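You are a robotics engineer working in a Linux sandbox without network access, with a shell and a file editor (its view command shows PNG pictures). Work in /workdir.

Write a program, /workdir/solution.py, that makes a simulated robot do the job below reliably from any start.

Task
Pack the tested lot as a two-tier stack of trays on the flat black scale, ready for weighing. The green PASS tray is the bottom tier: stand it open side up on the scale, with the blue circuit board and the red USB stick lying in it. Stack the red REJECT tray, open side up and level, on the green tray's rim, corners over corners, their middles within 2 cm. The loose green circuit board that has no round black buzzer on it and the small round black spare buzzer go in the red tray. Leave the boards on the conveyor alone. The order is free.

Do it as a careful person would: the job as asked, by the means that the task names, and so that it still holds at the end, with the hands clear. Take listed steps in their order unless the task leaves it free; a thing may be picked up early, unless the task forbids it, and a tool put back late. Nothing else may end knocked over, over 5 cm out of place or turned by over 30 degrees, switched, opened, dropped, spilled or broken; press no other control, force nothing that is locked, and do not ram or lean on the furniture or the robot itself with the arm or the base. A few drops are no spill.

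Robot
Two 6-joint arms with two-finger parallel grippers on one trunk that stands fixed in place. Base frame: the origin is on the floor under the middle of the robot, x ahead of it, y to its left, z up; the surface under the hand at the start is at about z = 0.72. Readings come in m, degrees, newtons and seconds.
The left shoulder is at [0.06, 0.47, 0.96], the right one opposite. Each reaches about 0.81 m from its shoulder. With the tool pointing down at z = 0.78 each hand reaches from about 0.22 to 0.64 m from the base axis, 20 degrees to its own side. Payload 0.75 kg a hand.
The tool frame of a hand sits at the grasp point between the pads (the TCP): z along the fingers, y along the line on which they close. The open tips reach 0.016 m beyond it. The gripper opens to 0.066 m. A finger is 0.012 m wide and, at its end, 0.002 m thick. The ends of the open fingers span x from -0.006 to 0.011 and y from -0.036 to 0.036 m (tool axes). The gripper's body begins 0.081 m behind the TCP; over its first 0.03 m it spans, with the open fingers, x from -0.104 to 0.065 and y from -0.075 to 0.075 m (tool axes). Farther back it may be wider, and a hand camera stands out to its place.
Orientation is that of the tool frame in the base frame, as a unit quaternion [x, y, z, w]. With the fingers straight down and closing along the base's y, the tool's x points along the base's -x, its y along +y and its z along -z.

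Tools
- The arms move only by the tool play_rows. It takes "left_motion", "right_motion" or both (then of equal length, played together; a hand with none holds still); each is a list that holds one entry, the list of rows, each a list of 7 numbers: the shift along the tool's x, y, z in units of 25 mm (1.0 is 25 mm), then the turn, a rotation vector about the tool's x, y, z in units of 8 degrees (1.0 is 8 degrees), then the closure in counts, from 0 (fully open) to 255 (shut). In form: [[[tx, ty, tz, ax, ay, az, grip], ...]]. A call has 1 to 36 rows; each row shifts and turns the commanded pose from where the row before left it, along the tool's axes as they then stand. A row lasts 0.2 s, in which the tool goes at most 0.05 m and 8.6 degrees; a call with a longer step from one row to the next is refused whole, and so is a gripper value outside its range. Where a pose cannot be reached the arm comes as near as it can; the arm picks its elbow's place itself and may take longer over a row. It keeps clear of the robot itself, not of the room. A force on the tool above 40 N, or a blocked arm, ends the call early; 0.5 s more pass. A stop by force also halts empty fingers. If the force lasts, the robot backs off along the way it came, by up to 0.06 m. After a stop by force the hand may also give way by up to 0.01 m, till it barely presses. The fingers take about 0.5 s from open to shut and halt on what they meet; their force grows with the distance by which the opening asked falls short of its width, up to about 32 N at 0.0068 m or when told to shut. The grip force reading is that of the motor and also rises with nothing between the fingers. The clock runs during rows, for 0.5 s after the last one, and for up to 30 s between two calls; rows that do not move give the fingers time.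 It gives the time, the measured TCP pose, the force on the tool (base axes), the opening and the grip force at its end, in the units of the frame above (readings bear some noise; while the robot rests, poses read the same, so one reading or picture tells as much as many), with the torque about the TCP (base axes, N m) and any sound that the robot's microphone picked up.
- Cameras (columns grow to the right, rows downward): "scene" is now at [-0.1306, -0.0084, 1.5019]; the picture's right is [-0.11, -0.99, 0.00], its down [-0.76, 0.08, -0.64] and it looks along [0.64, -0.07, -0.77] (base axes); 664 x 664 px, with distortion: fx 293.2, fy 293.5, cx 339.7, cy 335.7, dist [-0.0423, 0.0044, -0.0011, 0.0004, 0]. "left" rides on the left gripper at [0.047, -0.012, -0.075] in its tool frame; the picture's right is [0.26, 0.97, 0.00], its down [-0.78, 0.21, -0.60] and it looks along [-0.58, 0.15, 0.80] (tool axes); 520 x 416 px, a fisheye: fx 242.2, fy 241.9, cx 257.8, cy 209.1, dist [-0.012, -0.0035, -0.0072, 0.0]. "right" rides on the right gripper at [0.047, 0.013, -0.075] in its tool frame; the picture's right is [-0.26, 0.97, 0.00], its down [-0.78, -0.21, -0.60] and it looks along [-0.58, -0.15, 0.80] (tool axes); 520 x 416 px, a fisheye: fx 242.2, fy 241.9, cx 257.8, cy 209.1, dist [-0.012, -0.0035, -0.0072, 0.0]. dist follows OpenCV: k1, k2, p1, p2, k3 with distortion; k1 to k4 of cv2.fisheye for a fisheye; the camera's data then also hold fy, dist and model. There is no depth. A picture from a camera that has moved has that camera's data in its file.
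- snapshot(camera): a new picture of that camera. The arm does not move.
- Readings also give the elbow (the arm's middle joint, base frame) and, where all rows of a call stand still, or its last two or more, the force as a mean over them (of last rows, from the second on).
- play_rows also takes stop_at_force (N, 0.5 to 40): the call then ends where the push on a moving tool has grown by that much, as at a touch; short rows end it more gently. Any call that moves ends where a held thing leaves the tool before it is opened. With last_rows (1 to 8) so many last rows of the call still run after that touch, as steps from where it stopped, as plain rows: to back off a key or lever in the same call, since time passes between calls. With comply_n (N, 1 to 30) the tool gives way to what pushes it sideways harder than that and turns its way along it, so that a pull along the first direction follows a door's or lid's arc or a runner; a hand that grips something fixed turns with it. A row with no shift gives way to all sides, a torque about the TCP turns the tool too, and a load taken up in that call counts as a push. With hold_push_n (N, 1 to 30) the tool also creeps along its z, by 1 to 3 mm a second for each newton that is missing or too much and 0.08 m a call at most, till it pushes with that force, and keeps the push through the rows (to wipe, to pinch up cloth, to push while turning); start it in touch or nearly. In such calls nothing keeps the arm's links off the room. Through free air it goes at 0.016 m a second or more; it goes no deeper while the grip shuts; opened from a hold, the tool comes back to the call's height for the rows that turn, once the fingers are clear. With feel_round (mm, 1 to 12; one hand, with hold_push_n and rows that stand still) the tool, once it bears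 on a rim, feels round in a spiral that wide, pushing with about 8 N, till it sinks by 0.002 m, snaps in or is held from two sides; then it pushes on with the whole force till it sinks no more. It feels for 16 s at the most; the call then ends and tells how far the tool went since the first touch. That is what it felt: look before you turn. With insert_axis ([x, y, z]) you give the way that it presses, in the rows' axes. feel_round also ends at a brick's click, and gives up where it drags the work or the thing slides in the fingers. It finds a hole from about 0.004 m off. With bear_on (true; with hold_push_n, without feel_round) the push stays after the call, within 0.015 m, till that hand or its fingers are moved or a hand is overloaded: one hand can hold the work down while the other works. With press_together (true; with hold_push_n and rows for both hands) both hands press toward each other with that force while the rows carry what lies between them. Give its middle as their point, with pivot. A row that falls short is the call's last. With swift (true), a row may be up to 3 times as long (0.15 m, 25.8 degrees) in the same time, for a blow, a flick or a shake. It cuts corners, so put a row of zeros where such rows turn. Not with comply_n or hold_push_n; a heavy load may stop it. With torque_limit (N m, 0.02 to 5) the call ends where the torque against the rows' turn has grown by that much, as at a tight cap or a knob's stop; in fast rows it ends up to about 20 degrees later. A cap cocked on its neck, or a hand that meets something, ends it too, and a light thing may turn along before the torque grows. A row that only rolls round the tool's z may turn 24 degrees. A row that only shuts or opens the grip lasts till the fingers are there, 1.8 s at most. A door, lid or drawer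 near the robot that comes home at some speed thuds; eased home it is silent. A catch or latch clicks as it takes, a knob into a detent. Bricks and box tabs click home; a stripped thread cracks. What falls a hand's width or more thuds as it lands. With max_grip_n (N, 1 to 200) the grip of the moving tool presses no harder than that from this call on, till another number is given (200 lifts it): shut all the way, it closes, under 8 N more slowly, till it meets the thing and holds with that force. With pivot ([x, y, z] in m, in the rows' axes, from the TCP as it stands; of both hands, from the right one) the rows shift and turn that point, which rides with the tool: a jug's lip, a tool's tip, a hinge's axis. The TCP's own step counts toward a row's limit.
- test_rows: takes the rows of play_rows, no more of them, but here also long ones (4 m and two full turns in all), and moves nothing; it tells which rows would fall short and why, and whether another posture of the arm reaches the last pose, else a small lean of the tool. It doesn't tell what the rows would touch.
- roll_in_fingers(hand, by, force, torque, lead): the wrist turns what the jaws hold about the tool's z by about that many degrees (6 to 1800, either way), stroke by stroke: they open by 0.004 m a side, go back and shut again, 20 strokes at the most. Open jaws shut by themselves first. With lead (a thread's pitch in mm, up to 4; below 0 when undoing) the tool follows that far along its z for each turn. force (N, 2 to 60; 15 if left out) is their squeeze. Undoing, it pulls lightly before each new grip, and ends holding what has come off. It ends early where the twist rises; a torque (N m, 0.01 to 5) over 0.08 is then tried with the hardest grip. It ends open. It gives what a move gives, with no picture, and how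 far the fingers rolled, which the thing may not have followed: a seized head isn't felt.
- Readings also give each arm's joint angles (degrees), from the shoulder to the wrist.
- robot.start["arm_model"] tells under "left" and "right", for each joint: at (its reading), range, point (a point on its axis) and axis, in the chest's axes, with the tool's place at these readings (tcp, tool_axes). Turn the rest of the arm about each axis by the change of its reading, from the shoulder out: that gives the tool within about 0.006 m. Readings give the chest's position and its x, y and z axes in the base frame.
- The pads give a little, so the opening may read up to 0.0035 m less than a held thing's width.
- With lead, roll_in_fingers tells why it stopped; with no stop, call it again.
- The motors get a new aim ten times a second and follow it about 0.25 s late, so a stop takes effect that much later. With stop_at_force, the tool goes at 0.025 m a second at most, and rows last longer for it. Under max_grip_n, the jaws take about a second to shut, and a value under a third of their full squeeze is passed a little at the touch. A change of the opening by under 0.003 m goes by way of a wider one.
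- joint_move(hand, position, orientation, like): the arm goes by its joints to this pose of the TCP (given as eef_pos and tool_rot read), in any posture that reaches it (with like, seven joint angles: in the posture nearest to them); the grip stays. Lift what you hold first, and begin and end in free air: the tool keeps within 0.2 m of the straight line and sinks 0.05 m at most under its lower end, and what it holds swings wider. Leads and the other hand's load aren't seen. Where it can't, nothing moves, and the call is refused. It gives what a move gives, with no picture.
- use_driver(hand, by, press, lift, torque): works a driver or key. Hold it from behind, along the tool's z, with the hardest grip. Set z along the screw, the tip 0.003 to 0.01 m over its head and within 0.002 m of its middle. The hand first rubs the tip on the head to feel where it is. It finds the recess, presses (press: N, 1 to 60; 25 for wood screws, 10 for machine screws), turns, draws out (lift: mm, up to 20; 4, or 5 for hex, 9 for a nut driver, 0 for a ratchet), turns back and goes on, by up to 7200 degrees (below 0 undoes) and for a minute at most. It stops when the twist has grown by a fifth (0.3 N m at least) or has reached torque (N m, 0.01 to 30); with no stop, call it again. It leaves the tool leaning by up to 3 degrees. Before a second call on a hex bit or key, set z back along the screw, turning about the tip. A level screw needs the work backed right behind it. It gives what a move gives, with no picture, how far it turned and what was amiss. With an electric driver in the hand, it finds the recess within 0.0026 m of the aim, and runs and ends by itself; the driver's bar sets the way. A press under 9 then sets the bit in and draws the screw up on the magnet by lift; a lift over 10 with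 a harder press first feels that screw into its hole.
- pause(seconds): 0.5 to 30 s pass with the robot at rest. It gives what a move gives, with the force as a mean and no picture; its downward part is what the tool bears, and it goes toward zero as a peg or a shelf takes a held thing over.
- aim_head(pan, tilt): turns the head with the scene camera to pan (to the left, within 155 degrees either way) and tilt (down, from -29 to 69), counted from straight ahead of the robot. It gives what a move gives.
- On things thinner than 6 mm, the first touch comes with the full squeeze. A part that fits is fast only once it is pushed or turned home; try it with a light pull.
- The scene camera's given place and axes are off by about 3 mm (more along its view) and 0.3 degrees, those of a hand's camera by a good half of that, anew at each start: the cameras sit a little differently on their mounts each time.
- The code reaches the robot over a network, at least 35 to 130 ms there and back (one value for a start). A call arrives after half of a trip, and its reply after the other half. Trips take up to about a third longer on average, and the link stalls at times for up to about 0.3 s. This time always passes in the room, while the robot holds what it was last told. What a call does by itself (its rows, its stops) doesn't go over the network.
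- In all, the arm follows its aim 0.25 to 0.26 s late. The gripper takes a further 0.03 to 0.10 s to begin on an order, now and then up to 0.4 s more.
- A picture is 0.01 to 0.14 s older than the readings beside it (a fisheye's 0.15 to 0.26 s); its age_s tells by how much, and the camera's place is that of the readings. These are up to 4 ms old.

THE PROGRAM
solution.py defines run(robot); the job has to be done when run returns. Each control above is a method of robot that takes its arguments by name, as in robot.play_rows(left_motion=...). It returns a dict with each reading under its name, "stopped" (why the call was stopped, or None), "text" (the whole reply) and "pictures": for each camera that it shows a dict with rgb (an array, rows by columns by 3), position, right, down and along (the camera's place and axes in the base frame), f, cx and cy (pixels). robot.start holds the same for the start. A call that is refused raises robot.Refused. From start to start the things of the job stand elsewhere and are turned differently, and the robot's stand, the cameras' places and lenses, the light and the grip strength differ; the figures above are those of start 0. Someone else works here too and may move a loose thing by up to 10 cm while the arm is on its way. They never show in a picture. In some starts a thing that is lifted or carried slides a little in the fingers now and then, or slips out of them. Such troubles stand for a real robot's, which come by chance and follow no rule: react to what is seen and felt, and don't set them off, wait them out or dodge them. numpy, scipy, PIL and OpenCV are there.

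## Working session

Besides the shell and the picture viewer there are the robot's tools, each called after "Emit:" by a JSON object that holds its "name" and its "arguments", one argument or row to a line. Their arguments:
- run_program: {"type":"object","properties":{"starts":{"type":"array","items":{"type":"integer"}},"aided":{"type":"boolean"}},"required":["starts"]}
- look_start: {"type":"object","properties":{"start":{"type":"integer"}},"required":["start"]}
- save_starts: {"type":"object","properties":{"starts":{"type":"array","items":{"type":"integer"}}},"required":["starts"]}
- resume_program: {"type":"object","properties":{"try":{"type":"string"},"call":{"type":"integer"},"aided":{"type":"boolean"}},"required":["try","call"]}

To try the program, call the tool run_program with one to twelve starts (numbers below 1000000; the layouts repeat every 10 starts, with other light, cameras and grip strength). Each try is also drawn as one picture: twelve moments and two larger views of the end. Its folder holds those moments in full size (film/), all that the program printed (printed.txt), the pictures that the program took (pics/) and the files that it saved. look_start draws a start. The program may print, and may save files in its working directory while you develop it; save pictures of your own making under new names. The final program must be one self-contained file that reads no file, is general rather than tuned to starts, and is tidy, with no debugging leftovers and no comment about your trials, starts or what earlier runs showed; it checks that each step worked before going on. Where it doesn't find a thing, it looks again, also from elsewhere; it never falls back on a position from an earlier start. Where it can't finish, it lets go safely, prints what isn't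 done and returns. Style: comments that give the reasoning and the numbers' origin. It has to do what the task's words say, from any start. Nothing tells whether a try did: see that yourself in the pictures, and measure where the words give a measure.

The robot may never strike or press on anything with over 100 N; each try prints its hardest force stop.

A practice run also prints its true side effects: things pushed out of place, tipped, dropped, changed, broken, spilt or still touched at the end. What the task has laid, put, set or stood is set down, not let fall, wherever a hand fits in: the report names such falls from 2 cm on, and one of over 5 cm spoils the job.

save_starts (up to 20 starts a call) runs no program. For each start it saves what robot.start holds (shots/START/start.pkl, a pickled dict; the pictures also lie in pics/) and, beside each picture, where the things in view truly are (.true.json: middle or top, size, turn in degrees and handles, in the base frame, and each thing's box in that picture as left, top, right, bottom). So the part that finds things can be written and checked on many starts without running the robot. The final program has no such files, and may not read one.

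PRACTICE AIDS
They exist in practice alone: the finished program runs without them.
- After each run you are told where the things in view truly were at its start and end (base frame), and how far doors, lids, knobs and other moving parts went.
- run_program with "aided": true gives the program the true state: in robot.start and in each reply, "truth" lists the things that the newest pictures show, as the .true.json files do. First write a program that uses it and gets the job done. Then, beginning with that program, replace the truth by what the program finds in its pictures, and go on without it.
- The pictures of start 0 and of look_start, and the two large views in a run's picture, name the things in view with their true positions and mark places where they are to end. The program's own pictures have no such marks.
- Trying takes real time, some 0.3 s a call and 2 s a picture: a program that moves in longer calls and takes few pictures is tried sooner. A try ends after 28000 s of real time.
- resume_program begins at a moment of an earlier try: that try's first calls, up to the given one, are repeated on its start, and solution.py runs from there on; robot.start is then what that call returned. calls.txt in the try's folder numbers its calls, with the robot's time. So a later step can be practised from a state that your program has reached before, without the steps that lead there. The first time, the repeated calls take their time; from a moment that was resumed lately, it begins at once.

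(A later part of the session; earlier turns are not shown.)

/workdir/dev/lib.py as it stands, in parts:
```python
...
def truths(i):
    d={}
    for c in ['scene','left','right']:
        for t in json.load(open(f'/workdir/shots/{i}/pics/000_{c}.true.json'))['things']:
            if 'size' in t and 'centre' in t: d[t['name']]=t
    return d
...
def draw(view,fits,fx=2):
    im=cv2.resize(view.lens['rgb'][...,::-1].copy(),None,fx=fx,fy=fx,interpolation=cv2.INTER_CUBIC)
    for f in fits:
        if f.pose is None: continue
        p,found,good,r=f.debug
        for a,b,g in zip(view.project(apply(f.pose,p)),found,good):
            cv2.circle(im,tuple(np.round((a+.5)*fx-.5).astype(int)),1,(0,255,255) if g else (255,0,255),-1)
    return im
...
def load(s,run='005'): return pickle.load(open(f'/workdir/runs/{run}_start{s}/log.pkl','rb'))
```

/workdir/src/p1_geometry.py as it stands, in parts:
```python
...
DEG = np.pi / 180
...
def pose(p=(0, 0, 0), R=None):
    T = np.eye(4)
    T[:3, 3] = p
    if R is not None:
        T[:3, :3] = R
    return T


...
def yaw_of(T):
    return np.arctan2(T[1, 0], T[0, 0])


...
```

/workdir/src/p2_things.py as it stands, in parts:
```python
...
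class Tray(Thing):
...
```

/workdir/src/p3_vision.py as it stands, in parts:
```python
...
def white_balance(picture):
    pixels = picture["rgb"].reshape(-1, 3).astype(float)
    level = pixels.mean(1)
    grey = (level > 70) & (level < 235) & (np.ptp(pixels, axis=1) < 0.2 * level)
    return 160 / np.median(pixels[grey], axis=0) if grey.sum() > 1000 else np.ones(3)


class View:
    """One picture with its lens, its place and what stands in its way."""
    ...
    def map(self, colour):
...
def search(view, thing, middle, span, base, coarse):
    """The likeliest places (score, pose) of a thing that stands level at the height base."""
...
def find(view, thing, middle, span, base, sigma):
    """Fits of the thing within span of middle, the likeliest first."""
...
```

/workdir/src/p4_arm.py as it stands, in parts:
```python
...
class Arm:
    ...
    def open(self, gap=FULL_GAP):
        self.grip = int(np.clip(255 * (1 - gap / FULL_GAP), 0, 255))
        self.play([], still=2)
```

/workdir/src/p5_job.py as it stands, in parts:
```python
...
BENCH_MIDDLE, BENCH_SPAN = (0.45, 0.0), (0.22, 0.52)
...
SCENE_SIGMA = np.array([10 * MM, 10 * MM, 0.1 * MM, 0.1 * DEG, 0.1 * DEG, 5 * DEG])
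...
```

```bash
cd /workdir && cat > dev/d1.py <<'E'
from lib import *
def picture(f):
    p=json.load(open(f+'.json')); p['rgb']=cv2.imread(f+'.png')[...,::-1].copy(); return p
if __name__=='__main__':
    d='/workdir/runs/007_start4/pics/'
    g=white_balance(picture(d+'000_scene'))
    v=View(picture(d+'095_scene'),g)
    t=Tray("green tray", "green", (160, 120, 35))
    for base in (0.72,0.738):
        print([(round(s,2),T[:2,3]*1000,yaw_of(T)/DEG) for s,T in search(v,t,np.array(BENCH_MIDDLE),np.array(BENCH_SPAN),base,True)])
        F=find(v,t,BENCH_MIDDLE,BENCH_SPAN,base,SCENE_SIGMA)
        for f in F: print(base,f.score,f.share,f.pose[:3,3]*1000,yaw_of(f.pose)/DEG)
    im=draw(v,F[:1],6)[280*6:370*6,300*6:410*6]
    m=cv2.resize(np.uint8(np.clip(v.map('green')*4+60,0,255)),None,fx=6,fy=6)[280*6:370*6,300*6:410*6]
    cv2.imwrite('/workdir/v/a.png',np.hstack([im,cv2.cvtColor(m,cv2.COLOR_GRAY2BGR)]))
E
cd dev && python3 d1.py
```

```text
[(np.float32(0.23), array([468., -90.]), np.float64(20.0)), (np.float32(0.18), array([444., 324.]), np.float64(0.0)), (np.float32(0.07), array([ 390., -504.]), np.float64(140.0))]
0.72 0.11765794069678695 0.46296296296296297 [453.5 -74.  720. ] 88.98102645045753
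0.72 0.025267533406063362 0.32407407407407407 [ 385.5 -485.   720. ] 132.6336415391763
0.72 0.012270941502518123 0.06481481481481481 [442.1 336.4 720. ] 19.471289479321094
[(np.float32(0.22), array([450., -84.]), np.float64(20.0)), (np.float32(0.18), array([408., 312.]), np.float64(0.0)), (np.float32(0.06), array([ 396., -480.]), np.float64(140.0))]
0.738 0.13397159675757092 0.5555555555555556 [438.1 -74.4 738. ] 89.3397998459615
0.738 0.020550409952799477 0.2962962962962963 [ 393.2 -493.4  738. ] 132.45433147876443
0.738 0.010058096713489955 0.05555555555555555 [430.1 327.4 738. ] 19.42295952907544
```

View /workdir/v/a.png

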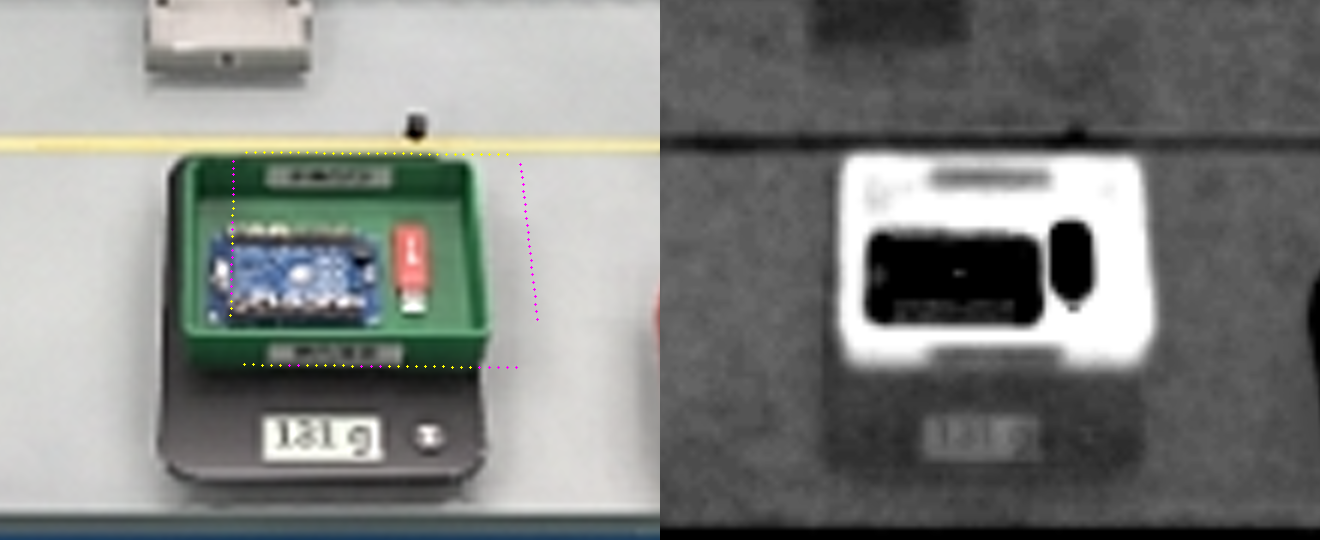

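```bash
cd /workdir/dev && cat > d2.py <<'E'
from lib import *
for i in range(10):
    t=truths(i)
    out='%d '%i
    for n in ['kitchen scale','number five board carrier','spare buzzer','usb stick','reject tray','pass tray','circuit board','circuit board without a buzzer']:
        if n in t: out+='| %s %4.0f %4.0f %3.0f'%(n.split()[-1][:4],t[n]['centre'][0]*1000,t[n]['centre'][1]*1000,t[n]['yaw'])
    print(out)
print(truths(0)['number five board carrier'])
E
python3 d2.py; cat c1.py | head -40
```

```text
0 | scal  410  -98 -90| carr  630  -48   0| buzz  612 -239 -11| stic  474 -226   5| tray  378 -402 -90| tray  380  102 -90| boar  546  141 -89| buzz  337  368 -82
1 | scal  410   56 -90| carr  630  106   0| buzz  465 -251 -47| stic  460 -325 -70| tray  350 -175 -90| tray  354  275 -91| boar  486  192  86| buzz  341  479 156
2 | scal  360  -82 -90| carr  580  -32   0| buzz  565 -170 -38| stic  575 -283 -105| tray  365 -406 -90| tray  294  134 -89| boar  457  101 148| buzz  407  346 -90
3 | scal  360   23 -90| buzz  562 -117  48| stic  375 -301  65| tray  300 -158 -90| tray  294  219  76| boar  450  228 155| buzz  392  421 -134
4 | scal  410  -46 -90| carr  630    4   0| buzz  550 -109 -87| stic  571 -342 155| tray  360 -314 -90| tray  380  154 -90| boar  495  171   0| buzz  414  321 144
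5 | scal  360  -90 -90| carr  580  -40   0| buzz  450 -240 177| stic  496 -336 -40| tray  331 -336 -90| tray  304   98 -175| boar  526  157  90| buzz  305  235 -52
6 | scal  410   41 -90| buzz  526 -144 100| stic  520 -351  -8| tray  377 -272 -90| tray  383  231 100| boar  546  221 145| buzz  473  396  -7
7 | scal  360 -116 -90| carr  580  -66   0| buzz  462 -260  29| stic  514 -249 -29| tray  346 -367 -90| tray  363  213 -174| boar  468   99  90| buzz  368  357 174
8 | scal  389  -50 -90| carr  609    0   0| buzz  537 -135 171| stic  465 -292 -174| tray  299 -365 -90| tray  298  158 100| boar  483  155 113| buzz  455  359 -85
9 | scal  377    0 -90| carr  597   50   0| buzz  401 -111   0| stic  568 -347 168| tray  360 -296 -90| tray  347  221 -107| boar  597  196 -130| buzz  477  331   7
{'name': 'number five board carrier', 'centre': [0.63, -0.048, 0.733], 'size': [0.068, 0.1, 0.026], 'yaw': 0.0, 'tilt': 0, 'foot_top_z': [0.72, 0.746]}
# offline: plans from the true layouts
from lib import *
import time
NAMES={'kitchen scale':'scale','pass tray':'green','reject tray':'red','circuit board':'blue','circuit board without a buzzer':'board','usb stick':'stick','spare buzzer':'buzzer'}
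class R: pass
def make(i):
    r=R(); r.start=pickle.load(open(f'/workdir/shots/{i}/start.pkl','rb')); j=Job(r); LOG,_=load(20+i%10)
    for n,a in NAMES.items(): getattr(j,a).put(true_pose(LOG[1]['truth'][n]))
    return j
if __name__=='__main__':
  for i in range(10):
    j=make(i); out=''; t0=time.time()
    for t,h in j.steps.items():
        try: p=j.plan(t)
        except Trouble as e: out+='| %s NONE '%t.name; t.put(h.pose@j.spots(t)[0],h); continue
        a=p.arm; q0=a.angles(t.pose@p.grip); q1=a.angles(h.pose@p.spot@p.grip); lean=np.arcsin(-p.grip[2,0])/DEG
        out+='| %s%s c%.1f l%.0f r%.0f>%.0f '%(t.name[0]+t.name.split()[-1][0],a.side[0],p.cost,lean,q0[5]/DEG,q1[5]/DEG)
        if t is j.red: out+='w%s '%(p.grip[:2,3]*1000).round()
        t.put(h.pose@p.spot,h)
    print(i,out,'%.1fs'%(time.time()-t0))
```

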